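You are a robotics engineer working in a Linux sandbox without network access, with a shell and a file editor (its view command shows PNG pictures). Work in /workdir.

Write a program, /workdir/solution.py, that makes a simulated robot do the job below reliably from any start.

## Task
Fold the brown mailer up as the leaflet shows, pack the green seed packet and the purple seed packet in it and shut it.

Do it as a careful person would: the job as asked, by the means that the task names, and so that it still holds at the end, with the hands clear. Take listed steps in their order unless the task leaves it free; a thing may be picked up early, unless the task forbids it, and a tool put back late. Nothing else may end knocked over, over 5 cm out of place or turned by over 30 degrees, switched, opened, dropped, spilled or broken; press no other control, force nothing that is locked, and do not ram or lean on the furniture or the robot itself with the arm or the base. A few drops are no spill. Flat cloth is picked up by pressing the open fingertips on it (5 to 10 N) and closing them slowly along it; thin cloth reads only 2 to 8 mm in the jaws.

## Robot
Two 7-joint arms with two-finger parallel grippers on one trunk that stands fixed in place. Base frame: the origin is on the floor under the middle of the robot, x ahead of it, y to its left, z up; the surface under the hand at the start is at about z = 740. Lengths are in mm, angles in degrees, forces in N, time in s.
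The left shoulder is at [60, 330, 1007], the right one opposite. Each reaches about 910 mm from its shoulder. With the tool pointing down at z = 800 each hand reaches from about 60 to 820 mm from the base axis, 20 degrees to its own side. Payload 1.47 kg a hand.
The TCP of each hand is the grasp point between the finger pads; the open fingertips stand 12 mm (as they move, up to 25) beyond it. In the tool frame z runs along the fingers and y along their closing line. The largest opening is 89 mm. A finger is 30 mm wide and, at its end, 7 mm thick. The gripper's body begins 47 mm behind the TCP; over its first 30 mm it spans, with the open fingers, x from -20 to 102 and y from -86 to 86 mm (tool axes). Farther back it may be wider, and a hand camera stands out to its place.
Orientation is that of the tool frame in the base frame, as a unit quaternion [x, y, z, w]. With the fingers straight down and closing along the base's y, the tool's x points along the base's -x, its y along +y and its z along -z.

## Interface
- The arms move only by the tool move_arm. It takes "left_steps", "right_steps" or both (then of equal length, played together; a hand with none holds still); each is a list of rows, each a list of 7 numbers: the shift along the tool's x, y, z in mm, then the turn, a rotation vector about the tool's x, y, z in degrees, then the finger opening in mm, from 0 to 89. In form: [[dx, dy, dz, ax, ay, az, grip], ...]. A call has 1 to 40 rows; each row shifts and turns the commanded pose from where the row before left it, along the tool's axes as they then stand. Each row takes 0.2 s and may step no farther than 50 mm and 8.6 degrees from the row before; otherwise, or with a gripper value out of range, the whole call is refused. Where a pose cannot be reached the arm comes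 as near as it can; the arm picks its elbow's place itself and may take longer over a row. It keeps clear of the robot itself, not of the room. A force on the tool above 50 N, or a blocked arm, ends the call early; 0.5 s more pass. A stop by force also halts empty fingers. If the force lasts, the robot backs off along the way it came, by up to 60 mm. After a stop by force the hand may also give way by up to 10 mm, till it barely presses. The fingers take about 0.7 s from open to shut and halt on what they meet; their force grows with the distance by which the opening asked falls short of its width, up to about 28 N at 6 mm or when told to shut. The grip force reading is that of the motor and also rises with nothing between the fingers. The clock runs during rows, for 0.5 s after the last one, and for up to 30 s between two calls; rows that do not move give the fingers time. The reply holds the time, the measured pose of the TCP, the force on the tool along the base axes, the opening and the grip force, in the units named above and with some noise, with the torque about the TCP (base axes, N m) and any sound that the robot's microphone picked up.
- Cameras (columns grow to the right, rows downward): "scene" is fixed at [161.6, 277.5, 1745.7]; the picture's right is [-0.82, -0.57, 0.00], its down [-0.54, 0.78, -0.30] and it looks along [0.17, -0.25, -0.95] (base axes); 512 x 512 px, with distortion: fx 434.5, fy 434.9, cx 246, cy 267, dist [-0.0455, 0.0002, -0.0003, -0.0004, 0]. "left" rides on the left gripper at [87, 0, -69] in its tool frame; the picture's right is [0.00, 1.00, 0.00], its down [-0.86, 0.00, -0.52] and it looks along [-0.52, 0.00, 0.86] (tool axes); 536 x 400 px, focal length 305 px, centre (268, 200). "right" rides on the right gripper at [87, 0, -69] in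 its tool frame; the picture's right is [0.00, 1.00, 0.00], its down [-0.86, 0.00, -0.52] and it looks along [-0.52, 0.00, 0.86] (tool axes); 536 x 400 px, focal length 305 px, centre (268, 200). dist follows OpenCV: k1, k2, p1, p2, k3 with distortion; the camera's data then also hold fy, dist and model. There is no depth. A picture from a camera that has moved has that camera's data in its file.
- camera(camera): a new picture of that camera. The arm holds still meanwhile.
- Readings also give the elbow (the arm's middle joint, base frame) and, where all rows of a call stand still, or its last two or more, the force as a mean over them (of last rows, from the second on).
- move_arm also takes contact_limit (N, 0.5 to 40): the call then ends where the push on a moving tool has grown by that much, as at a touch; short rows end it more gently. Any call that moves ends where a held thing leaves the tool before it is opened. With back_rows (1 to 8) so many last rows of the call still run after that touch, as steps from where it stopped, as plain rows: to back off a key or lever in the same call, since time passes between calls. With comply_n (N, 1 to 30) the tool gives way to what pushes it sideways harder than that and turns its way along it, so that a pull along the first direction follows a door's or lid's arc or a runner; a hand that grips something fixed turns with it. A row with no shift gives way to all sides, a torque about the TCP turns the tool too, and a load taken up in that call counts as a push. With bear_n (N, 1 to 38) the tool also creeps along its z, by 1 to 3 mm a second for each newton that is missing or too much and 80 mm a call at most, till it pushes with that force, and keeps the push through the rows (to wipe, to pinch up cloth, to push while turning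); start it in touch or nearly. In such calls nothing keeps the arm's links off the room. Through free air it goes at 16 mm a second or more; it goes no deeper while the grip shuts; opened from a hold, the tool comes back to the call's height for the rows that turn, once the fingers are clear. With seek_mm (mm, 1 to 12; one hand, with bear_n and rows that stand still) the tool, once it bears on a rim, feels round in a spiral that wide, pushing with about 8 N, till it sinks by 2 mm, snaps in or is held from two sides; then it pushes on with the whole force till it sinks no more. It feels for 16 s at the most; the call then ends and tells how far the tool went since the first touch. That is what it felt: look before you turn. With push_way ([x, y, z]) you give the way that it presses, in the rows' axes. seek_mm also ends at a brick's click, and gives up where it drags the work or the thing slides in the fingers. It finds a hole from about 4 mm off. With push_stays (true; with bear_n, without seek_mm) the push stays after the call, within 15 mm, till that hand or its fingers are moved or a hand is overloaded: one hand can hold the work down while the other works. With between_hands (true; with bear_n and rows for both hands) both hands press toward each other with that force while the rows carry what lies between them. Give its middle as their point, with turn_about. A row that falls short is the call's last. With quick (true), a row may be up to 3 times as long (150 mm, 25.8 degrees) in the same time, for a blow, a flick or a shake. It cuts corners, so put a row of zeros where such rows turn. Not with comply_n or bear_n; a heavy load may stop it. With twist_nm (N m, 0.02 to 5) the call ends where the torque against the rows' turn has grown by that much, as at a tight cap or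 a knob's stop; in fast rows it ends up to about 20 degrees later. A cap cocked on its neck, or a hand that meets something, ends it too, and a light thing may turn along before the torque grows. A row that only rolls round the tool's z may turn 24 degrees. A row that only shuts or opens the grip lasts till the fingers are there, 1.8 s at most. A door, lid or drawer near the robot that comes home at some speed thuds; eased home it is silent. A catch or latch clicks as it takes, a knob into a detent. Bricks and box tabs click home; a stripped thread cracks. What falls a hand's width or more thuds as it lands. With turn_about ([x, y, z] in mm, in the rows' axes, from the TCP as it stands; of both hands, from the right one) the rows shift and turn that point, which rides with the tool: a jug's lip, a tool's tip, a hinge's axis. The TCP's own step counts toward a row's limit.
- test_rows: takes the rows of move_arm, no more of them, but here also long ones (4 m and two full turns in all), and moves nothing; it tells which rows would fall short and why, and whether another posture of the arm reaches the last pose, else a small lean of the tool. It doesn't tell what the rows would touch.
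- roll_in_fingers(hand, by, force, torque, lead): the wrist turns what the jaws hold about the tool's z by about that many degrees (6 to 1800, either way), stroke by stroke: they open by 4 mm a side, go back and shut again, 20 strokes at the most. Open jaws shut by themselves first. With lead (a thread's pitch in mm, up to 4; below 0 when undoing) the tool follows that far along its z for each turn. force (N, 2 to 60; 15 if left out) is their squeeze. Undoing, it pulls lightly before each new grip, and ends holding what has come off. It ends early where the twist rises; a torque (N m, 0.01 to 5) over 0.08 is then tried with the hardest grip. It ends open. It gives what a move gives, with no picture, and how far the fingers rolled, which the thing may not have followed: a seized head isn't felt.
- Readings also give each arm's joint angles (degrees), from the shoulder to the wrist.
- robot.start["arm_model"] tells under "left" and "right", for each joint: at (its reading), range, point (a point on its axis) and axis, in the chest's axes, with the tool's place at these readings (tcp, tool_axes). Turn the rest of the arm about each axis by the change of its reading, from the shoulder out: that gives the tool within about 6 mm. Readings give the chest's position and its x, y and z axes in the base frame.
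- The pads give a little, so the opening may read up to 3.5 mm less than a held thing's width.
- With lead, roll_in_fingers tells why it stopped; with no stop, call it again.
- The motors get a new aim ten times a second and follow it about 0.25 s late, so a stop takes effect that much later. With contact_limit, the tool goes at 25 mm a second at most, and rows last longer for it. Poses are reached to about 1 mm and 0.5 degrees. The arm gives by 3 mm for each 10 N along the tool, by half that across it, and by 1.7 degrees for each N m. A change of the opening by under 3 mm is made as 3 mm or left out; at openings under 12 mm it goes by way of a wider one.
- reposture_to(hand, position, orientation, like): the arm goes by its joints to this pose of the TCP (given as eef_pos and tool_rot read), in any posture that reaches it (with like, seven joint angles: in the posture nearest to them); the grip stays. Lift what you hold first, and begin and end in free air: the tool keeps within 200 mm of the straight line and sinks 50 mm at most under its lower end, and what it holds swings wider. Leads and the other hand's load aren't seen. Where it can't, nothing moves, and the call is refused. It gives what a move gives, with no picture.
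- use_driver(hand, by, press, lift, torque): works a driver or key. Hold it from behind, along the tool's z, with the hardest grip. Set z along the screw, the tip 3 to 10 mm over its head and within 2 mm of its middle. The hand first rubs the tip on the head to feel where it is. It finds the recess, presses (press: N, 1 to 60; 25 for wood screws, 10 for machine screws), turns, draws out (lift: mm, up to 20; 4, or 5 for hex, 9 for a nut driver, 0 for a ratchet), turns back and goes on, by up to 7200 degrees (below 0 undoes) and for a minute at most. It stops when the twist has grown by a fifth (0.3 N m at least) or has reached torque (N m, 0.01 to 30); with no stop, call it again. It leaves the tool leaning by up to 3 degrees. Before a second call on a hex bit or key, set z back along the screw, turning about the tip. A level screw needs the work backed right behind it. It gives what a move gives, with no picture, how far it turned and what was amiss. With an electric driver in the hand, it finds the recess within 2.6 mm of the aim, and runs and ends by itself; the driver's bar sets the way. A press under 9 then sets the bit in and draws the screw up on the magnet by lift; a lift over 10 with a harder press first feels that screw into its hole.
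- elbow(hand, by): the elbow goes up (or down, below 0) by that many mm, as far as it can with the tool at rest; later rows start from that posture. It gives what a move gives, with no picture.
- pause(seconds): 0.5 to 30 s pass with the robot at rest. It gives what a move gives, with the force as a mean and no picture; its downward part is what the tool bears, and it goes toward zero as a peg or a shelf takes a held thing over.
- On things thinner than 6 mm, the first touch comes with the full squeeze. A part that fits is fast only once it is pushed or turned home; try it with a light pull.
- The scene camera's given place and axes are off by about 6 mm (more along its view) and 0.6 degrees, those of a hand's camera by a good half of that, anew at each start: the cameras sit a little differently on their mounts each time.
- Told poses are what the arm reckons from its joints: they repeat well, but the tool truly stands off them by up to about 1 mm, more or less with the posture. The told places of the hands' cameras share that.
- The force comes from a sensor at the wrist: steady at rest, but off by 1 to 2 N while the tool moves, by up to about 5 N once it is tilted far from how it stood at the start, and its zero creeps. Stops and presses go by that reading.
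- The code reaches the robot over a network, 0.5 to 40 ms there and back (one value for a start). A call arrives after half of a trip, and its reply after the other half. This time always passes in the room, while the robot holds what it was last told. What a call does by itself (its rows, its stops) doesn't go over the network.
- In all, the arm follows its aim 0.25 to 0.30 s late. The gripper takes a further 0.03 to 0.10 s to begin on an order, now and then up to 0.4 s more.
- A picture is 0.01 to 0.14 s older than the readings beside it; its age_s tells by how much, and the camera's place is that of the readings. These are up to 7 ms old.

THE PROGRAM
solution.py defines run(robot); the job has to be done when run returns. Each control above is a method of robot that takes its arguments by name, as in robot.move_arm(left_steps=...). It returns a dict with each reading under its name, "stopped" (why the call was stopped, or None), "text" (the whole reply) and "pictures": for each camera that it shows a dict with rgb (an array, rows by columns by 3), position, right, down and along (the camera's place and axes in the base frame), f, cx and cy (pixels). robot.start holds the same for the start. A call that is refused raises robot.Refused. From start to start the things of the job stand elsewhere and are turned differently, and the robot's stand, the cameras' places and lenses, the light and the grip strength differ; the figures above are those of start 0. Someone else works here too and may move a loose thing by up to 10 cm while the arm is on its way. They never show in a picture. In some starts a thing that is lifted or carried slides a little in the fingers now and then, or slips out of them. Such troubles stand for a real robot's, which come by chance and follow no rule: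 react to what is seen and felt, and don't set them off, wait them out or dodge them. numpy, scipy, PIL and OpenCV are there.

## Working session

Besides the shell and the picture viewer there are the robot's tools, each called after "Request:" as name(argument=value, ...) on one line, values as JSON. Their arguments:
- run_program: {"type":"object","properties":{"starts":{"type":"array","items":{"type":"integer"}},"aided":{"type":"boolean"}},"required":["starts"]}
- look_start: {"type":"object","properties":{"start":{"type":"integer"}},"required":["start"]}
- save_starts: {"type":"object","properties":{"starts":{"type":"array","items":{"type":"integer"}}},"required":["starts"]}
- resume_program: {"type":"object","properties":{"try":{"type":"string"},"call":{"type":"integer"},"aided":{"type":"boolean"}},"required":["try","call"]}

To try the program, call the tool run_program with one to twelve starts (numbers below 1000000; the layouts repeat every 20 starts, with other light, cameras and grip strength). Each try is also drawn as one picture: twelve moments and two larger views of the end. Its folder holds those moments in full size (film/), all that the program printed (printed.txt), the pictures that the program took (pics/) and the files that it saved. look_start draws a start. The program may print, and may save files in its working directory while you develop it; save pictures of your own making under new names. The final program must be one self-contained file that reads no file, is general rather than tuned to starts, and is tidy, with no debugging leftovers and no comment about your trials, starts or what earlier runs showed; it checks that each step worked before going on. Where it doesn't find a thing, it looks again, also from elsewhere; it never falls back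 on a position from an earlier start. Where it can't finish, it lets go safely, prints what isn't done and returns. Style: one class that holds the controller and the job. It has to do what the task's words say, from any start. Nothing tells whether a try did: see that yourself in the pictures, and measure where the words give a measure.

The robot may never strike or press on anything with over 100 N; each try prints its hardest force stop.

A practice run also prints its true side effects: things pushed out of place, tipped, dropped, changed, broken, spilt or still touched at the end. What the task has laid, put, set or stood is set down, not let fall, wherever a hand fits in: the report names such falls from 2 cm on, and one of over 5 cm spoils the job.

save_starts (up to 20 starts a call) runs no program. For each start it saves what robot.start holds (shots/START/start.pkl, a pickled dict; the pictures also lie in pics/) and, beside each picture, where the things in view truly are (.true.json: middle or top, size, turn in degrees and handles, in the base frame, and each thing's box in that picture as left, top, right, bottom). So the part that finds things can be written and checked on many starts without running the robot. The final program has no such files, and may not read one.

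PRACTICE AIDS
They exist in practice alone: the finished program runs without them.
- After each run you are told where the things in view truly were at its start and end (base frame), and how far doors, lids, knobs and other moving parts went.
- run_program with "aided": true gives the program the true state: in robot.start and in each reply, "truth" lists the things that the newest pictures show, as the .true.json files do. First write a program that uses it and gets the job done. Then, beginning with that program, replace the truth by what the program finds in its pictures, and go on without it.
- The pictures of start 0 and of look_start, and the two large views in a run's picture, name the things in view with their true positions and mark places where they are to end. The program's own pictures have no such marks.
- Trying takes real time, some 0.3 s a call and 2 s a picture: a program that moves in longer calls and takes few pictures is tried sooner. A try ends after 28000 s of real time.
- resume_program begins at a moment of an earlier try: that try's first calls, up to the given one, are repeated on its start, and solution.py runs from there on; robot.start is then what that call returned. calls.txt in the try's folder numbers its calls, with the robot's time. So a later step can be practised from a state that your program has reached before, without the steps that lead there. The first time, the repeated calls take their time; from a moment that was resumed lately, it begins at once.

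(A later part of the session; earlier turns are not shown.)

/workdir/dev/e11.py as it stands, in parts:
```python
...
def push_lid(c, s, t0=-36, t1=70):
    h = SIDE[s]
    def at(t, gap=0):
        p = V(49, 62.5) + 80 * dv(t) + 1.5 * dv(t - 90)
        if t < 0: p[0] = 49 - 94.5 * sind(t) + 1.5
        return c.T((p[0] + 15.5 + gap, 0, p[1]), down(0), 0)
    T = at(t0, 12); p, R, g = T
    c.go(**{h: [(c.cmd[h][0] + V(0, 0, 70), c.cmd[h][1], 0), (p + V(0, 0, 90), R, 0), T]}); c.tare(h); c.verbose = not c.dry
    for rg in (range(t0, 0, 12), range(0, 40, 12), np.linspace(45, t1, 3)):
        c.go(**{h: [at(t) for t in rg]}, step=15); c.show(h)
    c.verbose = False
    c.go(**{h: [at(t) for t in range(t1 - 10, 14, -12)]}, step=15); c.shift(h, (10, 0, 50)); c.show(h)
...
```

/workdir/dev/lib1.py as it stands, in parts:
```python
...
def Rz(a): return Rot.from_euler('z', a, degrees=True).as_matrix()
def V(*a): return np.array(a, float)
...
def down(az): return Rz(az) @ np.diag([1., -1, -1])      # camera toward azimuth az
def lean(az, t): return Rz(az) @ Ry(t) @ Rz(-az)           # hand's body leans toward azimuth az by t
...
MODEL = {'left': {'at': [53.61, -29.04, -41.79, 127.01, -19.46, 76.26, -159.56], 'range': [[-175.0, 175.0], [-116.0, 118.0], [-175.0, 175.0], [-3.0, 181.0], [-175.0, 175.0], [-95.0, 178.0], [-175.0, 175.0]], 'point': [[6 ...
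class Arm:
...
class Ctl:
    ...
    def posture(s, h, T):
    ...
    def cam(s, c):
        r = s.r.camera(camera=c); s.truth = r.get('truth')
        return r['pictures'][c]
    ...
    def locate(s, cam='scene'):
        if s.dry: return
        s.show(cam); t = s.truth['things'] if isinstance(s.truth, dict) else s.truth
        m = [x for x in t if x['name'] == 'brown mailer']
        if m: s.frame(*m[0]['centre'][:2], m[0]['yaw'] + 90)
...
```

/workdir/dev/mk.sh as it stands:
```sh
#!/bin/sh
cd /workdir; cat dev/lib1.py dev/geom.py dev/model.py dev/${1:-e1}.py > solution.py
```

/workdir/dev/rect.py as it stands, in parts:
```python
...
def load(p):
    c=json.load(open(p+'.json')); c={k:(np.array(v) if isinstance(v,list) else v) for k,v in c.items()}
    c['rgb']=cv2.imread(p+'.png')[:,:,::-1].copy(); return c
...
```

Request:
resume_program(try="036_start7", call=398, aided=true)

```text
start 7: the program ran to its end; ended at 619 s after 1 calls; force stops 0; side effects: seed box left side is still touched; seed box left roll is still touched; picture: runs/037_start7/film.png
truly, at the start (base frame, mm): brown mailer middle [341.0, 143.0, 741.0], turned -88.0 degrees; seed packet middle [246.0, -74.0, 749.0], turned -6.0 degrees; brown mailer inside top [345.0, 143.0, 743.0], turned -88.0 degrees; seed packet middle [463.0, -40.0, 749.0], turned -101.0 degrees; drive brush middle [436.0, -173.0, 769.0], turned -90.0 degrees; brown mailer left back ear middle [416.0, 242.0, 741.0], turned to 0.0 degrees (shut 90.0, open 0.0); brown mailer left lid wing middle [495.0, 238.0, 741.0], turned to 0.0 degrees (shut 90.0, open 0.0); brown mailer left wall top middle [336.0, 286.0, 741.0], turned to -0.0 degrees (shut 90.0, open 0.0); brown mailer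 left inner wall middle [335.0, 319.0, 741.0], turned to -0.0 degrees (shut 90.0, open 0.0); brown mailer left outer wall middle [337.0, 252.0, 741.0], turned to -0.0 degrees (shut 90.0, open 0.0); short brush middle [420.0, -241.0, 769.0], turned -90.0 degrees; divider middle [395.0, 511.0, 789.0], turned 0.0 degrees; roller rest middle [420.0, -206.0, 747.0], turned -90.0 degrees; brown mailer back wall middle [421.0, 146.0, 741.0], turned to -0.0 degrees (shut 90.0, open 0.0); brown mailer lid middle [499.0, 149.0, 741.0], turned to -0.0 degrees (shut 90.0, open 0.0); brown mailer right inner wall middle [348.0, -33.0, 741.0], turned to -0.0 degrees (shut 90.0, open 0.0)
truly, at the end (base frame, mm): brown mailer middle [433.0, 114.0, 741.0], turned -75.0 degrees; seed packet middle [246.0, -74.0, 749.0], turned -6.0 degrees; brown mailer inside top [436.0, 115.0, 743.0], turned -75.0 degrees; seed packet middle [463.0, -40.0, 749.0], turned -101.0 degrees; brown mailer left wall top middle [414.0, 186.0, 802.0], turned to 93.9 degrees (shut 90.0, open 0.0); brown mailer left outer wall middle [413.0, 190.0, 772.0], turned to 90.1 degrees (shut 90.0, open 0.0); brown mailer left inner wall middle [415.0, 183.0, 772.0], turned to 85.4 degrees (shut 90.0, open 0.0); brown mailer left lid wing middle [472.0, 191.0, 854.0], turned to 95.2 degrees (shut 90.0, open 0.0); brown mailer tuck flap middle [522.0, 137.0, 904.0], turned to 59.7 degrees (shut 90.0, open 0.0); brown mailer front wall middle [385.0, 102.0, 772.0], turned to 89.7 degrees (shut 90.0, open 0.0); brown mailer back wall middle [480.0, 126.0, 772.0], turned to 90.5 degrees (shut 90.0, open 0.0); brown mailer lid middle [506.0, 133.0, 841.0], turned to -36.1 degrees (shut 90.0, open 0.0); brown mailer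 right lid wing middle [505.0, 65.0, 854.0], turned to 93.8 degrees (shut 90.0, open 0.0); brown mailer right wall top middle [451.0, 41.0, 803.0], turned to 83.9 degrees (shut 90.0, open 0.0); brown mailer right inner wall middle [450.0, 45.0, 774.0], turned to 95.4 degrees (shut 90.0, open 0.0); brown mailer right front ear middle [424.0, 34.0, 771.0], turned to 89.4 degrees (shut 90.0, open 0.0)
truly, parts that move: brown mailer left back ear turns from 90 (shut) to 0 (open) degrees: 0 at the start, 0 to 90.1 on the way, 90.1 at the end; brown mailer left lid wing turns from 90 (shut) to 0 (open) degrees: 0 at the start, 0 to 95.3 on the way, 95.2 at the end; brown mailer left wall top turns from 90 (shut) to 0 (open) degrees: -0 at the start, -0 to 93.9 on the way, 93.9 at the end; brown mailer left inner wall turns from 90 (shut) to 0 (open) degrees: -0 at the start, -0 to 85.4 on the way, 85.4 at the end; brown mailer left outer wall turns from 90 (shut) to 0 (open) degrees: -0 at the start, -0 to 90.3 on the way, 90.1 at the end; brown mailer back wall turns from 90 (shut) to 0 (open) degrees: -0 at the start, -0 to 90.6 on the way, 90.5 at the end; brown mailer lid turns from 90 (shut) to 0 (open) degrees: -0 at the start, -81.9 to 1.1 on the way, -36.1 at the end; brown mailer right inner wall turns from 90 (shut) to 0 (open) degrees: -0 at the start, -0 to 95.4 on the way, 95.4 at the end
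618s r tip[130.5  -0.2 217.5] e[-3.4 -0.4 91.1] F[-0.1  0.1  0.1] w0.0 
   > right hand out of reach, approached as far as the arm can: row 17 (row 17: the arm is stretched; short by 4.0 mm and 3.0 degrees)
```

```bash
cd /workdir; python - <<'E'
import numpy as np
src=''.join(open(f'/workdir/dev/{n}.py').read() for n in ('lib1','geom','model','bik'))
exec(src)
a=Arm(MODEL['right'],V(0,0,1007))
o=V(433,114,740); M=Rz(15)
for z in (217.5-25,170,140,100):
  p=o+M@V(130.5,-0.2,z+0)
  print(z,bik(a,p[None]+V(0,0,25),(M@down(0))[None],n=60)[:2])
E
sed -i 's/(c.cmd\[h\]\[0\] + V(0, 0, 70), c.cmd\[h\]\[1\], 0), (p + V(0, 0, 90), R, 0), T/(c.cmd[h][0] + V(0, 0, 5), c.cmd[h][1], 0), (p + V(0, 0, 70), R, 0), T/' dev/e11.py; sh dev/mk.sh e11
```

```text
192.5 (array([[43.7, 55.9,  0. , 34.2, -0. , 89.9, 28.7]]), array([0.]))
170 (array([[43.7, 53.2,  0. , 42.8, -0. , 84. , 28.7]]), array([0.]))
140 (array([[43.7, 52.2,  0. , 49.4, -0. , 78.4, 28.7]]), array([0.]))
100 (array([[43.7, 52.8,  0. , 55. , -0. , 72.2, 28.7]]), array([0.]))
```

Request:
resume_program(try="036_start7", call=398, aided=true)

```text
start 7: the program ran to its end; ended at 655 s after 43 calls; force stops 0; side effects: seed box left side is still touched; seed box left roll is still touched; picture: runs/038_start7/film.png
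truly, at the start (base frame, mm): brown mailer middle [341.0, 143.0, 741.0], turned -88.0 degrees; seed packet middle [246.0, -74.0, 749.0], turned -6.0 degrees; brown mailer inside top [345.0, 143.0, 743.0], turned -88.0 degrees; seed packet middle [463.0, -40.0, 749.0], turned -101.0 degrees; drive brush middle [436.0, -173.0, 769.0], turned -90.0 degrees; brown mailer left back ear middle [416.0, 242.0, 741.0], turned to 0.0 degrees (shut 90.0, open 0.0); brown mailer left lid wing middle [495.0, 238.0, 741.0], turned to 0.0 degrees (shut 90.0, open 0.0); brown mailer left wall top middle [336.0, 286.0, 741.0], turned to -0.0 degrees (shut 90.0, open 0.0); brown mailer left inner wall middle [335.0, 319.0, 741.0], turned to -0.0 degrees (shut 90.0, open 0.0); brown mailer left outer wall middle [337.0, 252.0, 741.0], turned to -0.0 degrees (shut 90.0, open 0.0); short brush middle [420.0, -241.0, 769.0], turned -90.0 degrees; divider middle [395.0, 511.0, 789.0], turned 0.0 degrees; roller rest middle [420.0, -206.0, 747.0], turned -90.0 degrees; brown mailer back wall middle [421.0, 146.0, 741.0], turned to -0.0 degrees (shut 90.0, open 0.0); brown mailer lid middle [499.0, 149.0, 741.0], turned to -0.0 degrees (shut 90.0, open 0.0); brown mailer right inner wall middle [348.0, -33.0, 741.0], turned to -0.0 degrees (shut 90.0, open 0.0)
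truly, at the end (base frame, mm): brown mailer middle [432.0, 113.0, 741.0], turned -76.0 degrees; seed packet middle [246.0, -74.0, 749.0], turned -6.0 degrees; seed packet middle [463.0, -40.0, 749.0], turned -101.0 degrees; brown mailer left wall top middle [414.0, 186.0, 802.0], turned to 93.9 degrees (shut 90.0, open 0.0); brown mailer left outer wall middle [413.0, 189.0, 772.0], turned to 90.0 degrees (shut 90.0, open 0.0); brown mailer left lid wing middle [418.0, 177.0, 778.0], turned to 95.2 degrees (shut 90.0, open 0.0); brown mailer left inner wall middle [415.0, 182.0, 772.0], turned to 85.4 degrees (shut 90.0, open 0.0); brown mailer left front ear middle [387.0, 179.0, 771.0], turned to 90.0 degrees (shut 90.0, open 0.0); brown mailer lid middle [433.0, 113.0, 800.0], turned to 91.5 degrees (shut 90.0, open 0.0); brown mailer front wall middle [384.0, 101.0, 772.0], turned to 89.4 degrees (shut 90.0, open 0.0); brown mailer tuck flap middle [387.0, 102.0, 772.0], turned to 88.1 degrees (shut 90.0, open 0.0); brown mailer back wall middle [479.0, 125.0, 772.0], turned to 90.9 degrees (shut 90.0, open 0.0); brown mailer right wall top middle [450.0, 40.0, 803.0], turned to 82.7 degrees (shut 90.0, open 0.0); brown mailer right front ear middle [423.0, 34.0, 771.0], turned to 89.4 degrees (shut 90.0, open 0.0); brown mailer right lid wing middle [450.0, 50.0, 778.0], turned to 93.7 degrees (shut 90.0, open 0.0); brown mailer right inner wall middle [449.0, 44.0, 774.0], turned to 96.5 degrees (shut 90.0, open 0.0)
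truly, parts that move: brown mailer left back ear turns from 90 (shut) to 0 (open) degrees: 0 at the start, 0 to 90.1 on the way, 90.1 at the end; brown mailer left lid wing turns from 90 (shut) to 0 (open) degrees: 0 at the start, 0 to 95.3 on the way, 95.2 at the end; brown mailer left wall top turns from 90 (shut) to 0 (open) degrees: -0 at the start, -0 to 93.9 on the way, 93.9 at the end; brown mailer left inner wall turns from 90 (shut) to 0 (open) degrees: -0 at the start, -0 to 85.4 on the way, 85.4 at the end; brown mailer left outer wall turns from 90 (shut) to 0 (open) degrees: -0 at the start, -0 to 90.2 on the way, 90 at the end; brown mailer back wall turns from 90 (shut) to 0 (open) degrees: -0 at the start, -0 to 91.3 on the way, 90.9 at the end; brown mailer lid turns from 90 (shut) to 0 (open) degrees: -0 at the start, -36.1 to 91.5 on the way, 91.5 at the end; brown mailer right inner wall turns from 90 (shut) to 0 (open) degrees: -0 at the start, -0 to 96.5 on the way, 96.5 at the end
620s r tip[ 85.4  -0.1 139.6] e[-0.3 -0.1 -0.9] F[ 0.9 -0.2 -0.9] w0.0 
   T BW=91 FW=90 LIW=85 LLW=95 LOW=90 LWT=94 RBE=89 RIW=95 RLW=94 RWT=84 TF=60 at=(433.0, 114.0, 741.0, 14.0, 0) lid=-14
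622s r tip[ 18.8   0.  128. ] e[ 0.1  0.  -0.1] F[ 1.  -0.3 -0.5] w0.0 
   T at=(432.0, 114.0, 742.0, 14.0, 0) lid=34
623s r tip[-9.9  0.5 91.3] e[0.2 0.5 0. ] F[0.5 0.5 0.6] w0.0 
   T RFE=89 at=(432.0, 114.0, 741.0, 14.0, 0) lid=68
   T lid=28
   T ROW=90 TF=66 at=(433.0, 114.0, 741.0, 14.0, 0)
631s r tip[-12.4  -4.7 125.8] e[-1.   0.3 -0.5] F[-0.1 -0.3  0.3] w51.7 
(33, 75, -14)
   T BW=90 TF=74 lid=33
632s r tip[-13.   -4.6 116.8] e[ 0.   0.4 -0.1] F[-0.9  0.2  0.4] w48.6 
(37, 88, -5)
   T TF=87 lid=38
633s r tip[-14.2  -4.5 107.3] e[-0.5  0.5  0.1] F[-1.8 -1.6  0.9] w46.4 
(42, 100, 3)
   T TF=97 lid=43
634s r tip[-14.3  -4.6  99.2] e[-0.7  0.5  0. ] F[-1.7 -0.7  0.9] w44.1 
(47, 110, 10)
   T TF=107 at=(433.0, 114.0, 741.0, 15.0, 0) lid=48
635s r tip[-16.8  -4.6  90.7] e[-0.4  0.6  0.4] F[-2.  -0.6  0.6] w44.1 
(54, 111, 15)
   T TF=109 lid=55
636s r tip[-18.7  -4.   85.2] e[0.1 1.  3.3] F[-1.7 -1.8  4.4] w49.8 
(61, 108, 18)
   T LFE=90 TF=105 lid=58
637s r tip[-21.7  -4.2  81. ] e[1.3 0.7 1.6] F[1.8 1.4 1.4] w45.6 
(66, 104, 20, 30)
   T RIW=96 TF=107 lid=61
639s r tip[-60.4  -4.6  73.6] e[-0.2  0.4  0.2] F[ 1.3 -1.1  0.7] w70.7 
   T FW=89 RWT=83 TF=98 at=(432.0, 113.0, 741.0, 14.0, 0) lid=81
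640s r tip[-66.3  -4.8  67.2] e[-0.5  0.2  0.2] F[ 1.  -0.5  0.6] w70.7 
   T TF=93 lid=86
641s r tip[-65.9  -4.4  65.4] e[-0.1  0.6  0.5] F[ 0.1 -0.3  1. ] w70.3 
   T TF=92 lid=88
642s r tip[-65.9  -4.3  63.5] e[-0.2  0.8  0.6] F[ 0.6 -0.5  1. ] w70.3 
   T TF=90 lid=90
642s r tip[-65.9  -4.2  61. ] e[-0.1  0.8  0.1] F[ 0.6 -0.5  0.7] w70.3 
   T TF=88 lid=91
643s r tip[-65.5  -4.1  60.4] e[0.2 1.  1.4] F[ 0.1 -1.2  2.5] w70.7 
   T lid=92
644s r tip[-65.7  -4.2 118.4] e[ 0.1  0.8 -0.5] F[ 0.3 -0.3 -0.6] w70.3 
   T BW=91
   T 
   T
```

View /workdir/runs/038_start7/film.png

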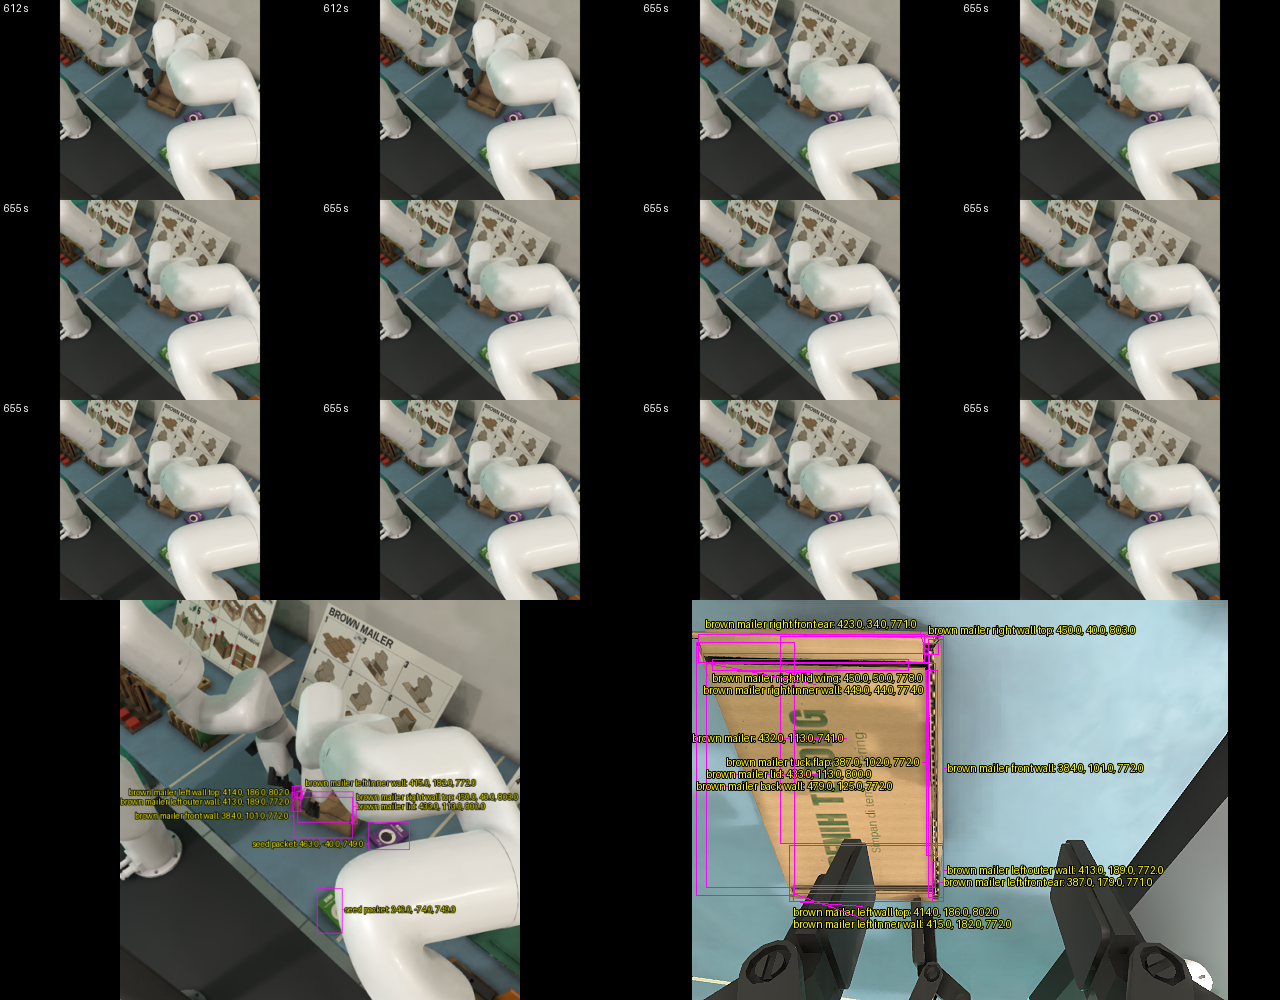

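```bash
cd /workdir
ls runs/038_start7/pics | head -50; cat runs/038_start7/calls.txt | tail -44 | head -3
```

```text
455_right.json
455_right.png
457_right.json
457_right.png
459_right.json
459_right.png
462_right.json
462_right.png
464_right.json
464_right.png
466_right.json
466_right.png
468_right.json
468_right.png
470_right.json
470_right.png
472_right.json
472_right.png
474_right.json
474_right.png
476_right.json
476_right.png
478_right.json
478_right.png
480_right.json
480_right.png
482_right.json
482_right.png
484_right.json
484_right.png
486_right.json
486_right.png
488_right.json
488_right.png
490_right.json
490_right.png
492_right.json
492_right.png
495_right.json
495_right.png
496_scene.json
496_scene.png
398 613.8 s pause
399 617.9 s move_arm
400 619.5 s move_arm
```

```bash
cd /workdir; python - <<'E'
import pickle,json,glob,numpy as np
for s in range(20):
    st=pickle.load(open(f'shots/{s}/start.pkl','rb'))
    th={}
    pk=set()
    for f in glob.glob(f'shots/{s}/pics/*.true.json'):
        t=json.load(open(f)); t=t['things'] if isinstance(t,dict) else t
        for x in t:
            if x['name']=='seed packet': pk.add((*x['centre'][:2],x['yaw']))
            else: th[x['name']]=x
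    m=th.get('brown mailer'); 
    ref=th.get('drive brush'); ref2=th.get('divider')
    d=(ref['centre'][0]-436,ref['centre'][1]+173) if ref else (ref2['centre'][0]-395,ref2['centre'][1]-511) if ref2 else None
    P=st['pictures']
    print(s,d,m and (m['centre'],m['yaw']+90,m.get('size')),sorted(pk),[ (round(P[c]['f']),P[c]['cx'],P[c]['cy'],P[c].get('dist') is not None) for c in ('left','right')], np.round(st['left_eef_pos']),np.round(st['right_eef_pos']))
print({k:(v if k!='rgb' else v.shape) for k,v in P['left'].items()}); print([k for k in st])
E
```

```text
0 (0.0, 0.0) ([304.0, 152.0, 741.0], -1.0, [156.0, 98.0, 3.0]) [(263.0, -120.0, 107.0), (455.0, -80.0, -162.0)] [(305, 268.0, 200.0, False), (305, 268.0, 200.0, False)] [ 432.  314. 1025.] [ 385.  -71. 1058.]
1 (0.0, -200.0) ([348.0, 59.0, 741.0], -11.0, [156.0, 98.0, 3.0]) [(435.0, -174.0, 148.0), (543.0, -213.0, -51.0)] [(305, 268.0, 200.0, False), (305, 268.0, 200.0, False)] [ 367.  136. 1080.] [ 417. -201. 1024.]
2 (100.0, -100.0) ([457.0, 101.0, 741.0], 26.0, [156.0, 98.0, 3.0]) [(386.0, -119.0, -129.0), (605.0, -161.0, 127.0)] [(305, 268.0, 200.0, False), (305, 268.0, 200.0, False)] [491. 209. 974.] [ 486. -206.  989.]
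3 (0.0, -200.0) ([352.0, 25.0, 741.0], 36.0, [156.0, 98.0, 3.0]) [(311.0, -291.0, 109.0), (497.0, -255.0, 69.0)] [(305, 268.0, 200.0, False), (305, 268.0, 200.0, False)] [ 389.   39. 1064.] [ 502. -396. 1005.]
4 (0.0, -100.0) ([373.0, 126.0, 741.0], 12.0, [156.0, 98.0, 3.0]) [(265.0, -90.0, -85.0), (440.0, -169.0, 63.0)] [(305, 268.0, 200.0, False), (305, 268.0, 200.0, False)] [ 478.  238. 1003.] [ 444. -130. 1044.]
5 (50.0, 0.0) ([425.0, 211.0, 741.0], 32.0, [156.0, 98.0, 3.0]) [(438.0, -33.0, -47.0), (561.0, -67.0, 110.0)] [(305, 268.0, 200.0, False), (305, 268.0, 200.0, False)] [ 283.  662. 1017.] [ 385.  -73. 1059.]
6 (0.0, -150.0) ([354.0, 115.0, 741.0], -20.0, [156.0, 98.0, 3.0]) [(273.0, -160.0, -71.0), (501.0, -171.0, -14.0)] [(305, 268.0, 200.0, False), (305, 268.0, 200.0, False)] [ 414.  206. 1017.] [ 368. -134. 1081.]
7 (0.0, 0.0) ([341.0, 143.0, 741.0], 2.0, [156.0, 98.0, 3.0]) [(246.0, -74.0, -6.0), (463.0, -40.0, -101.0)] [(305, 268.0, 200.0, False), (305, 268.0, 200.0, False)] [ 438.  305. 1027.] [ 447. -121. 1053.]
8 (50.0, 0.0) ([431.0, 212.0, 741.0], 7.0, [156.0, 98.0, 3.0]) [(424.0, -56.0, -110.0), (561.0, -26.0, -49.0)] [(305, 268.0, 200.0, False), (305, 268.0, 200.0, False)] [ 402.  305. 1045.] [ 388.  -48. 1072.]
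9 (0.0, -100.0) ([308.0, 130.0, 741.0], 12.0, [156.0, 98.0, 3.0]) [(331.0, -199.0, -78.0), (491.0, -76.0, 168.0)] [(305, 268.0, 200.0, False), (305, 268.0, 200.0, False)] [ 420.  195. 1039.] [ 448. -119.  979.]
10 None ([436.0, 16.0, 741.0], -13.0, [156.0, 98.0, 3.0]) [(452.0, -254.0, 145.0), (622.0, -222.0, 75.0)] [(305, 268.0, 200.0, False), (305, 268.0, 200.0, False)] [ 457.   70. 1026.] [ 380. -264. 1081.]
11 (50.0, -150.0) ([420.0, 81.0, 741.0], -29.0, [156.0, 98.0, 3.0]) [(352.0, -237.0, 80.0), (517.0, -215.0, 7.0)] [(305, 268.0, 200.0, False), (305, 268.0, 200.0, False)] [ 375.  112. 1074.] [ 441. -217. 1010.]
12 (100.0, -50.0) ([486.0, 199.0, 741.0], -30.0, [156.0, 98.0, 3.0]) [(462.0, -54.0, 60.0), (583.0, -117.0, 165.0)] [(305, 268.0, 200.0, False), (305, 268.0, 200.0, False)] [ 364.  285. 1081.] [ 448. -114. 1046.]
13 (0.0, -200.0) ([366.0, 72.0, 741.0], 10.0, [156.0, 98.0, 3.0]) [(300.0, -214.0, -75.0), (564.0, -177.0, -65.0)] [(305, 268.0, 200.0, False), (305, 268.0, 200.0, False)] [ 448.  116. 1058.] [ 427. -177. 1045.]
14 None ([407.0, 93.0, 741.0], -28.0, [156.0, 98.0, 3.0]) [(383.0, -242.0, 110.0), (493.0, -173.0, -152.0)] [(305, 268.0, 200.0, False), (305, 268.0, 200.0, False)] [443. 135. 983.] [ 395. -241. 1067.]
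15 (50.0, -200.0) ([470.0, 44.0, 741.0], 61.0, [156.0, 98.0, 3.0]) [(344.0, -164.0, 121.0), (634.0, -220.0, 38.0)] [(305, 268.0, 200.0, False), (305, 268.0, 200.0, False)] [ 440.  143. 1020.] [ 472. -286. 1011.]
16 (100.0, -50.0) ([494.0, 169.0, 741.0], -3.0, [156.0, 98.0, 3.0]) [(372.0, -124.0, -171.0), (583.0, -93.0, 162.0)] [(305, 268.0, 200.0, False), (305, 268.0, 200.0, False)] [ 540.  341. 1024.] [ 442. -138. 1047.]
17 (100.0, -100.0) ([439.0, 147.0, 742.0], 60.0, [156.0, 98.0, 3.0]) [(397.0, -29.0, -14.0), (516.0, -104.0, 104.0)] [(305, 268.0, 200.0, False), (305, 268.0, 200.0, False)] [ 416.  262. 1083.] [ 456.  -80. 1049.]
18 (100.0, -100.0) ([428.0, 153.0, 741.0], -24.0, [156.0, 98.0, 3.0]) [(389.0, -178.0, -167.0), (552.0, -143.0, 121.0)] [(305, 268.0, 200.0, False), (305, 268.0, 200.0, False)] [559. 225. 986.] [ 597. -208.  987.]
19 (100.0, 0.0) ([499.0, 180.0, 741.0], 42.0, [156.0, 98.0, 3.0]) [(348.0, -120.0, -13.0), (525.0, -46.0, -79.0)] [(305, 268.0, 200.0, False), (305, 268.0, 200.0, False)] [441. 301. 997.] [ 380.  -93. 1064.]
{'position': array([ 353.8,  301.2, 1066.5]), 'right': array([-4.0e-04,  1.0e+00, -1.3e-03]), 'down': array([0.8573, 0.001 , 0.5148]), 'along': array([ 0.5148, -0.0009, -0.8573]), 'f': 305.0, 'cx': 268.0, 'cy': 200.0, 'age_s': 0.045, 'rgb': (400, 536, 3)}
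['stopped', 'text', 'time_s', 'left_eef_pos', 'left_tool_rot', 'left_wrist_force', 'left_wrist_torque', 'left_width', 'left_finger_force', 'left_joint angles', 'left_elbow', 'right_eef_pos', 'right_tool_rot', 'right_wrist_force', 'right_wrist_torque', 'right_width', 'right_finger_force', 'right_joint angles', 'right_elbow', 'chest position', 'chest axes', 'pictures', 'arm_model']
```

```bash
cd /workdir; cat > dev/e12.py <<'E'
def eye(p, az, tilt=0):
    R = lean(az + 180, 31.2 - tilt) @ down(az)
    return V(*p) - R @ V(87, 0, -69), R, 89
def run(robot):
    import time; t0 = time.time()
    c = Ctl(robot); c.verbose = False
    P = {'left': eye((440, 270, 1190), 0), 'right': eye((440, -150, 1190), 0)}
    c.posture('right', P['right']); c.posture('left', P['left'])
    c.locate('right'); c.locate('left')
    o, M = c.F; m = o + M @ V(60, 0, 330)
    for h, s in (('left', 1), ('right', -1)):
        oth = 'right' if s > 0 else 'left'
        c.posture(oth, eye((330, -400 * s, 1150), 0))
        az = np.degrees(np.arctan2(m[1] - 330 * s, m[0] - 60))
        for d in (-70, 70):
            try:
                c.posture(h, eye(m, az + d)); c.cam(h)
            except robot.Refused as e: print(h, d, str(e)[:100])
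    c.posture('right', eye((330, -400, 1150), 0)); c.cam('scene')
    print(c.last['time_s'], time.time() - t0)
E
sh dev/mk.sh e12
```

```text
(no output)
```

Request:
run_program(starts=[15,19,1,12], aided=true)

```text
start 15: the program ran to its end; ended at 33 s after 16 calls; force stops 0; side effects: none; picture: runs/039_start15/film.png
truly, at the start (base frame, mm): brown mailer middle [470.0, 44.0, 741.0], turned -29.0 degrees; seed packet middle [634.0, -220.0, 749.0], turned 38.0 degrees; brown mailer inside top [472.0, 48.0, 743.0], turned -29.0 degrees; seed packet middle [344.0, -164.0, 749.0], turned 121.0 degrees; drive brush middle [486.0, -373.0, 769.0], turned -90.0 degrees; brown mailer left back ear middle [424.0, 159.0, 741.0], turned to 0.0 degrees (shut 90.0, open 0.0); divider middle [445.0, 311.0, 789.0], turned 0.0 degrees; short brush middle [470.0, -441.0, 769.0], turned -90.0 degrees; brown mailer back wall middle [509.0, 114.0, 741.0], turned to -0.0 degrees (shut 90.0, open 0.0); brown mailer left outer wall middle [375.0, 97.0, 741.0], turned to -0.0 degrees (shut 90.0, open 0.0); roller rest middle [470.0, -406.0, 747.0], turned -90.0 degrees; brown mailer left lid wing middle [469.0, 225.0, 741.0], turned to 0.0 degrees (shut 90.0, open 0.0); brown mailer left wall top middle [345.0, 114.0, 741.0], turned to -0.0 degrees (shut 90.0, open 0.0); brown mailer lid middle [547.0, 182.0, 741.0], turned to -0.0 degrees (shut 90.0, open 0.0); brown mailer left inner wall middle [316.0, 130.0, 741.0], turned to -0.0 degrees (shut 90.0, open 0.0); brown mailer left front ear middle [348.0, 23.0, 741.0], turned to -0.0 degrees (shut 90.0, open 0.0)
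truly, at the end (base frame, mm): brown mailer middle [470.0, 44.0, 741.0], turned -29.0 degrees; seed packet middle [634.0, -220.0, 749.0], turned 38.0 degrees; brown mailer inside top [472.0, 48.0, 743.0], turned -29.0 degrees; seed packet middle [344.0, -164.0, 749.0], turned 121.0 degrees; corner post middle [365.0, 526.0, 801.0], turned -180.0 degrees; divider middle [445.0, 311.0, 789.0], turned 0.0 degrees; short slat middle [445.0, 413.0, 770.0], turned 0.0 degrees; short slat middle [445.0, 379.0, 770.0], turned 0.0 degrees; short slat middle [445.0, 447.0, 770.0], turned 0.0 degrees; short slat middle [445.0, 345.0, 770.0], turned 0.0 degrees; bearing keeper middle [307.0, -556.0, 758.0], turned 0.0 degrees; bearing keeper middle [359.0, -556.0, 758.0], turned 0.0 degrees; drive brush middle [486.0, -373.0, 769.0], turned -90.0 degrees; short brush middle [470.0, -441.0, 769.0], turned -90.0 degrees; short slat holder middle [445.0, 379.0, 750.0], turned -90.0 degrees; roller rest middle [470.0, -406.0, 747.0], turned -90.0 degrees
truly, parts that move: brown mailer left back ear turns from 90 (shut) to 0 (open) degrees: 0 at the start, 0 to 0 on the way, 0 at the end; brown mailer back wall turns from 90 (shut) to 0 (open) degrees: -0 at the start, -0 to -0 on the way, -0 at the end; brown mailer left outer wall turns from 90 (shut) to 0 (open) degrees: -0 at the start, -0 to -0 on the way, -0 at the end; brown mailer left lid wing turns from 90 (shut) to 0 (open) degrees: 0 at the start, 0 to 0 on the way, 0 at the end; brown mailer left wall top turns from 90 (shut) to 0 (open) degrees: -0 at the start, -0 to -0 on the way, -0 at the end; brown mailer lid turns from 90 (shut) to 0 (open) degrees: -0 at the start, -0 to -0 on the way, -0 at the end; brown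 mailer left inner wall turns from 90 (shut) to 0 (open) degrees: -0 at the start, -0 to -0 on the way, -0 at the end; brown mailer left front ear turns from 90 (shut) to 0 (open) degrees: -0 at the start, -0 to -0 on the way, -0 at the end
   T at=(470.0, 44.0, 741.0, 61.0, 0)
   T 
33.2 18.153319597244263

start 19: the program ran to its end; ended at 33 s after 16 calls; force stops 0; side effects: none; picture: runs/039_start19/film.png
truly, at the start (base frame, mm): brown mailer middle [499.0, 180.0, 741.0], turned -48.0 degrees; seed packet middle [348.0, -120.0, 749.0], turned -13.0 degrees; brown mailer inside top [502.0, 183.0, 743.0], turned -48.0 degrees; seed packet middle [525.0, -46.0, 749.0], turned -79.0 degrees; brown mailer left wall top middle [403.0, 286.0, 741.0], turned to -0.0 degrees (shut 90.0, open 0.0); brown mailer left outer wall middle [426.0, 261.0, 741.0], turned to -0.0 degrees (shut 90.0, open 0.0); brown mailer left back ear middle [493.0, 304.0, 741.0], turned to 0.0 degrees (shut 90.0, open 0.0); brown mailer left inner wall middle [381.0, 311.0, 741.0], turned to -0.0 degrees (shut 90.0, open 0.0); brown mailer left front ear middle [376.0, 200.0, 741.0], turned to -0.0 degrees (shut 90.0, open 0.0); brown mailer left lid wing middle [556.0, 351.0, 741.0], turned to 0.0 degrees (shut 90.0, open 0.0); brown mailer back wall middle [558.0, 233.0, 741.0], turned to -0.0 degrees (shut 90.0, open 0.0); divider middle [495.0, 511.0, 789.0], turned 0.0 degrees; brown mailer front wall middle [440.0, 127.0, 741.0], turned to 0.0 degrees (shut 90.0, open 0.0); brown mailer lid middle [616.0, 285.0, 741.0], turned to -0.0 degrees (shut 90.0, open 0.0); drive brush middle [536.0, -173.0, 769.0], turned -90.0 degrees; short slat middle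 [495.0, 545.0, 770.0], turned 0.0 degrees
truly, at the end (base frame, mm): brown mailer middle [499.0, 180.0, 741.0], turned -48.0 degrees; seed packet middle [348.0, -120.0, 749.0], turned -13.0 degrees; brown mailer inside top [502.0, 183.0, 743.0], turned -48.0 degrees; seed packet middle [525.0, -46.0, 749.0], turned -79.0 degrees; bearing keeper middle [357.0, -356.0, 758.0], turned 0.0 degrees; splash guard middle [416.0, -490.0, 790.0], turned -90.0 degrees; bearing keeper middle [409.0, -356.0, 758.0], turned 0.0 degrees; fittings board middle [385.0, -468.0, 752.0], turned -90.0 degrees; brown mailer left inner wall middle [381.0, 311.0, 741.0], turned to -0.0 degrees (shut 90.0, open 0.0); brown mailer left wall top middle [403.0, 286.0, 741.0], turned to -0.0 degrees (shut 90.0, open 0.0); divider middle [495.0, 511.0, 789.0], turned 0.0 degrees; brown mailer left outer wall middle [426.0, 261.0, 741.0], turned to -0.0 degrees (shut 90.0, open 0.0); short slat middle [495.0, 545.0, 770.0], turned 0.0 degrees; brown mailer left front ear middle [376.0, 200.0, 741.0], turned to -0.0 degrees (shut 90.0, open 0.0); brown mailer left back ear middle [493.0, 304.0, 741.0], turned to 0.0 degrees (shut 90.0, open 0.0); brusher frame middle [557.0, -393.0, 791.0], turned -90.0 degrees
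truly, parts that move: brown mailer left wall top turns from 90 (shut) to 0 (open) degrees: -0 at the start, -0 to -0 on the way, -0 at the end; brown mailer left outer wall turns from 90 (shut) to 0 (open) degrees: -0 at the start, -0 to -0 on the way, -0 at the end; brown mailer left back ear turns from 90 (shut) to 0 (open) degrees: 0 at the start, 0 to 0 on the way, 0 at the end; brown mailer left inner wall turns from 90 (shut) to 0 (open) degrees: -0 at the start, -0 to -0 on the way, -0 at the end; brown mailer left front ear turns from 90 (shut) to 0 (open) degrees: -0 at the start, -0 to -0 on the way, -0 at the end; brown mailer left lid wing turns from 90 (shut) to 0 (open) degrees: 0 at the start, 0 to 0 on the way, 0 at the end; brown mailer back wall turns from 90 (shut) to 0 (open) degrees: -0 at the start, -0 to -0 on the way, -0 at the end; brown mailer front wall turns from 90 (shut) to 0 (open) degrees: 0 at the start, 0 to 0 on the way, 0 at the end
   T at=(499.0, 180.0, 741.0, 42.0, 0)
   T 
33.2 18.0096218585968

start 1: the program ran to its end; ended at 33 s after 16 calls; force stops 0; side effects: none; picture: runs/039_start1/film.png
truly, at the start (base frame, mm): brown mailer middle [348.0, 59.0, 741.0], turned -101.0 degrees; seed packet middle [435.0, -174.0, 749.0], turned 148.0 degrees; brown mailer inside top [352.0, 58.0, 743.0], turned -101.0 degrees; seed packet middle [543.0, -213.0, 749.0], turned -51.0 degrees; drive brush middle [436.0, -373.0, 769.0], turned -90.0 degrees; brown mailer right inner wall middle [315.0, -114.0, 741.0], turned to -0.0 degrees (shut 90.0, open 0.0); brown mailer right back ear middle [407.0, -50.0, 741.0], turned to 0.0 degrees (shut 90.0, open 0.0); brown mailer right wall top middle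 [321.0, -81.0, 741.0], turned to -0.0 degrees (shut 90.0, open 0.0); brown mailer right lid wing middle [486.0, -58.0, 741.0], turned to 0.0 degrees (shut 90.0, open 0.0); brown mailer right outer wall middle [328.0, -48.0, 741.0], turned to -0.0 degrees (shut 90.0, open 0.0); brown mailer left outer wall middle [369.0, 166.0, 741.0], turned to -0.0 degrees (shut 90.0, open 0.0); divider middle [395.0, 311.0, 789.0], turned 0.0 degrees; brown mailer left wall top middle [375.0, 199.0, 741.0], turned to -0.0 degrees (shut 90.0, open 0.0); brown mailer left back ear middle [443.0, 139.0, 741.0], turned to 0.0 degrees (shut 90.0, open 0.0); roller rest middle [420.0, -406.0, 747.0], turned -90.0 degrees; brown mailer left front ear middle [290.0, 168.0, 741.0], turned to -0.0 degrees (shut 90.0, open 0.0)
truly, at the end (base frame, mm): brown mailer middle [348.0, 59.0, 741.0], turned -101.0 degrees; seed packet middle [435.0, -174.0, 749.0], turned 148.0 degrees; brown mailer inside top [352.0, 58.0, 743.0], turned -101.0 degrees; seed packet middle [543.0, -213.0, 749.0], turned -51.0 degrees; divider middle [395.0, 311.0, 789.0], turned 0.0 degrees; short slat middle [395.0, 413.0, 770.0], turned 0.0 degrees; short slat middle [395.0, 379.0, 770.0], turned 0.0 degrees; short slat middle [395.0, 447.0, 770.0], turned 0.0 degrees; short slat middle [395.0, 345.0, 770.0], turned 0.0 degrees; drive brush middle [436.0, -373.0, 769.0], turned -90.0 degrees; short brush middle [420.0, -441.0, 769.0], turned -90.0 degrees; short slat holder middle [395.0, 379.0, 750.0], turned -90.0 degrees; bearing keeper middle [309.0, -556.0, 758.0], turned 0.0 degrees; bearing keeper middle [257.0, -556.0, 758.0], turned 0.0 degrees; roller rest middle [420.0, -406.0, 747.0], turned -90.0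 degrees; brown mailer left inner wall middle [381.0, 232.0, 741.0], turned to -0.0 degrees (shut 90.0, open 0.0)
truly, parts that move: brown mailer right inner wall turns from 90 (shut) to 0 (open) degrees: -0 at the start, -0 to -0 on the way, -0 at the end; brown mailer right back ear turns from 90 (shut) to 0 (open) degrees: 0 at the start, 0 to 0 on the way, 0 at the end; brown mailer right wall top turns from 90 (shut) to 0 (open) degrees: -0 at the start, -0 to -0 on the way, -0 at the end; brown mailer right lid wing turns from 90 (shut) to 0 (open) degrees: 0 at the start, 0 to 0 on the way, 0 at the end; brown mailer right outer wall turns from 90 (shut) to 0 (open) degrees: -0 at the start, -0 to -0 on the way, -0 at the end; brown mailer left outer wall turns from 90 (shut) to 0 (open) degrees: -0 at the start, -0 to -0 on the way, -0 at the end; brown mailer left wall top turns from 90 (shut) to 0 (open) degrees: -0 at the start, -0 to -0 on the way, -0 at the end; brown mailer left back ear turns from 90 (shut) to 0 (open) degrees: 0 at the start, 0 to 0 on the way, 0 at the end
   T at=(348.0, 59.0, 741.0, -11.0, 0)
   T 
32.8 17.56255793571472

start 12: the program ran to its end; ended at 35 s after 16 calls; force stops 0; side effects: none; picture: runs/039_start12/film.png
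truly, at the start (base frame, mm): brown mailer middle [486.0, 199.0, 741.0], turned -120.0 degrees; seed packet middle [462.0, -54.0, 749.0], turned 60.0 degrees; brown mailer inside top [489.0, 197.0, 743.0], turned -120.0 degrees; seed packet middle [583.0, -117.0, 749.0], turned 165.0 degrees; drive brush middle [536.0, -223.0, 769.0], turned -90.0 degrees; short brush middle [520.0, -291.0, 769.0], turned -90.0 degrees; roller rest middle [520.0, -256.0, 747.0], turned -90.0 degrees; brown mailer front wall middle [417.0, 239.0, 741.0], turned to 0.0 degrees (shut 90.0, open 0.0); brown mailer right inner wall middle [397.0, 47.0, 741.0], turned to -0.0 degrees (shut 90.0, open 0.0); brown mailer left front ear middle [467.0, 322.0, 741.0], turned to -0.0 degrees (shut 90.0, open 0.0); brown mailer right wall top middle [414.0, 76.0, 741.0], turned to -0.0 degrees (shut 90.0, open 0.0); brown mailer right front ear middle [370.0, 155.0, 741.0], turned to -0.0 degrees (shut 90.0, open 0.0); brown mailer right back ear middle [504.0, 77.0, 741.0], turned to 0.0 degrees (shut 90.0, open 0.0); divider middle [495.0, 461.0, 789.0], turned 0.0 degrees; brown mailer right lid wing middle [576.0, 43.0, 741.0], turned to 0.0 degrees (shut 90.0, open 0.0); brown mailer right outer wall middle [431.0, 105.0, 741.0], turned to -0.0 degrees (shut 90.0, open 0.0)
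truly, at the end (base frame, mm): brown mailer middle [486.0, 199.0, 741.0], turned -120.0 degrees; seed packet middle [462.0, -54.0, 749.0], turned 60.0 degrees; brown mailer inside top [489.0, 197.0, 743.0], turned -120.0 degrees; seed packet middle [583.0, -117.0, 749.0], turned 165.0 degrees; bearing keeper middle [357.0, -406.0, 758.0], turned 0.0 degrees; bearing keeper middle [409.0, -406.0, 758.0], turned 0.0 degrees; splash guard middle [416.0, -540.0, 790.0], turned -90.0 degrees; divider middle [495.0, 461.0, 789.0], turned 0.0 degrees; fittings board middle [385.0, -518.0, 752.0], turned -90.0 degrees; brown mailer left front ear middle [467.0, 322.0, 741.0], turned to -0.0 degrees (shut 90.0, open 0.0); brown mailer front wall middle [417.0, 239.0, 741.0], turned to 0.0 degrees (shut 90.0, open 0.0); short brush middle [520.0, -291.0, 769.0], turned -90.0 degrees; short slat middle [495.0, 563.0, 770.0], turned 0.0 degrees; short slat holder middle [495.0, 529.0, 750.0], turned -90.0 degrees; brusher frame middle [557.0, -443.0, 791.0], turned -90.0 degrees; corner post middle [415.0, 676.0, 801.0], turned -180.0 degrees
truly, parts that move: brown mailer front wall turns from 90 (shut) to 0 (open) degrees: 0 at the start, 0 to 0 on the way, 0 at the end; brown mailer right inner wall turns from 90 (shut) to 0 (open) degrees: -0 at the start, -0 to -0 on the way, -0 at the end; brown mailer left front ear turns from 90 (shut) to 0 (open) degrees: -0 at the start, -0 to -0 on the way, -0 at the end; brown mailer right wall top turns from 90 (shut) to 0 (open) degrees: -0 at the start, -0 to -0 on the way, -0 at the end; brown mailer right front ear turns from 90 (shut) to 0 (open) degrees: -0 at the start, -0 to -0 on the way, -0 at the end; brown mailer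 right back ear turns from 90 (shut) to 0 (open) degrees: 0 at the start, 0 to 0 on the way, 0 at the end; brown mailer right lid wing turns from 90 (shut) to 0 (open) degrees: 0 at the start, 0 to 0 on the way, 0 at the end; brown mailer right outer wall turns from 90 (shut) to 0 (open) degrees: -0 at the start, -0 to -0 on the way, -0 at the end
   T at=(486.0, 199.0, 741.0, -30.0, 0)
   T 
34.5 18.426807403564453
```

```bash
ls /workdir/runs | tail -4
```

```text
039_start1
039_start12
039_start15
039_start19
```

```bash
cd /workdir; ls runs/039_start15/pics; cat > dev/mont.py <<'E'
import sys,cv2,numpy as np
n=int(sys.argv[1]); sc=float(sys.argv[2]); ims=[cv2.resize(cv2.imread(f),(int(536*sc),int(400*sc)),interpolation=cv2.INTER_AREA) for f in sys.argv[3:]]
while len(ims)%n: ims.append(ims[0]*0)
cv2.imwrite('/tmp/m.png',np.vstack([np.hstack(ims[i:i+n]) for i in range(0,len(ims),n)]))
E
python dev/mont.py 3 1 $(ls runs/039_start15/pics/*{left,right}.png | grep -v 000_)
```

```text
000_left.json
000_left.png
000_right.json
000_right.png
000_scene.json
000_scene.png
004_right.json
004_right.png
005_left.json
005_left.png
009_left.json
009_left.png
011_left.json
011_left.png
015_right.json
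015_right.png
018_right.json
018_right.png
020_scene.json
020_scene.png
```

View /tmp/m.png

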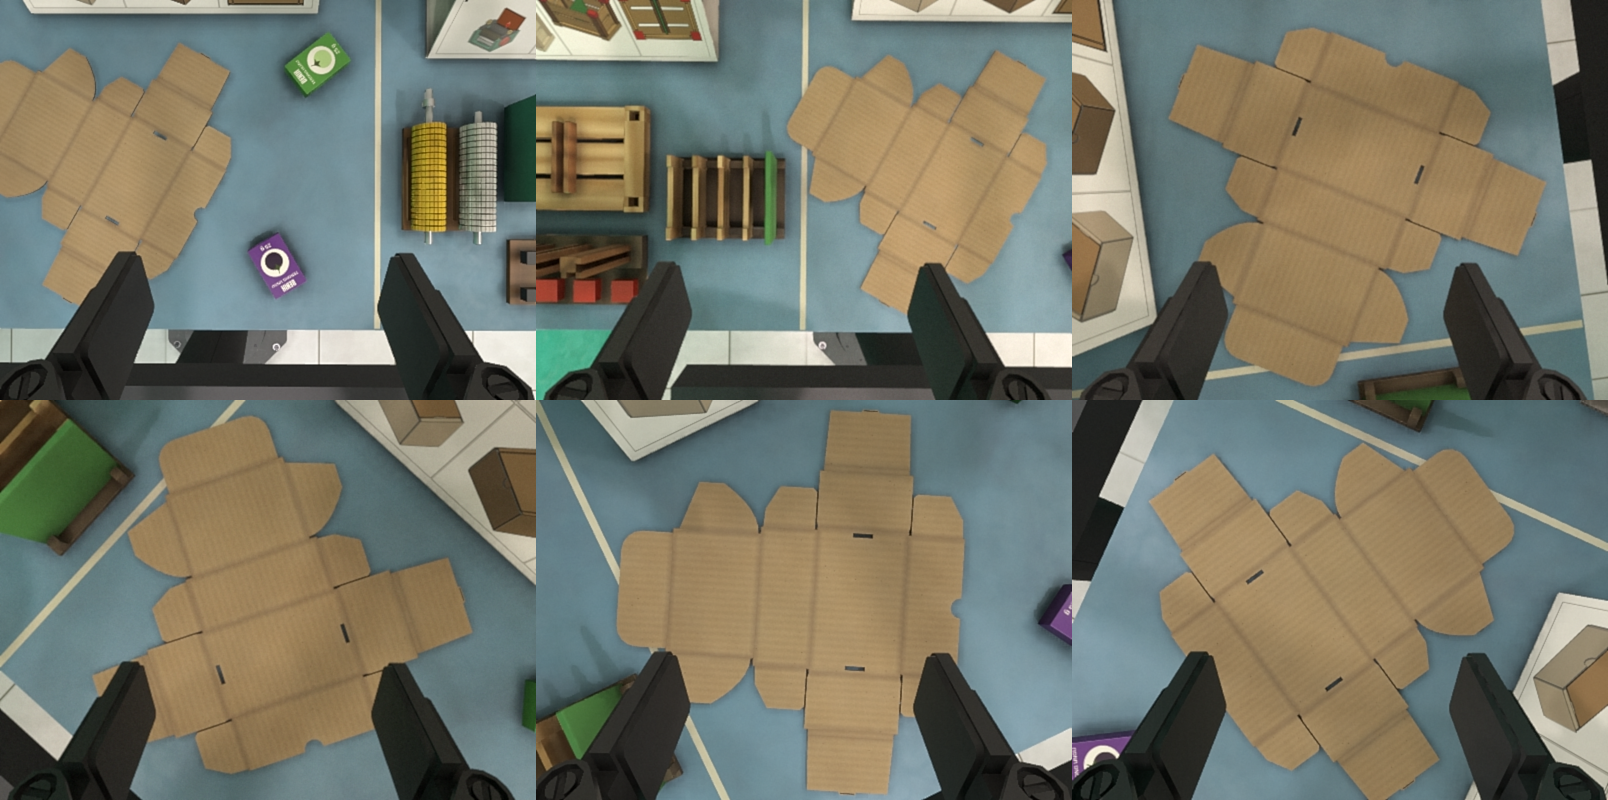

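```bash
cd /workdir; for r in 024 025 026 027 028 029 030 031 032 033 034 035; do echo $r $(ls runs/${r}_start7/pics/*.png | wc -l); done; ls runs/026_start7/pics/*.png | xargs -n1 basename | tr '\n' ' '; python dev/mont.py 4 .75 $(ls runs/026_start7/pics/*{left,right}.png | sort | awk 'NR%3==1' | head -12)
```

```text
024 10
025 19
026 22
027 18
028 22
029 18
030 4
031 20
032 22
033 12
034 11
035 19
169_left.png 178_left.png 180_left.png 184_left.png 186_left.png 190_left.png 193_left.png 195_left.png 198_left.png 200_left.png 202_left.png 204_left.png 206_left.png 208_left.png 210_left.png 212_left.png 214_left.png 216_left.png 218_left.png 220_left.png 222_left.png 225_left.png ls: cannot access 'runs/026_start7/pics/*right.png': No such file or directory
```

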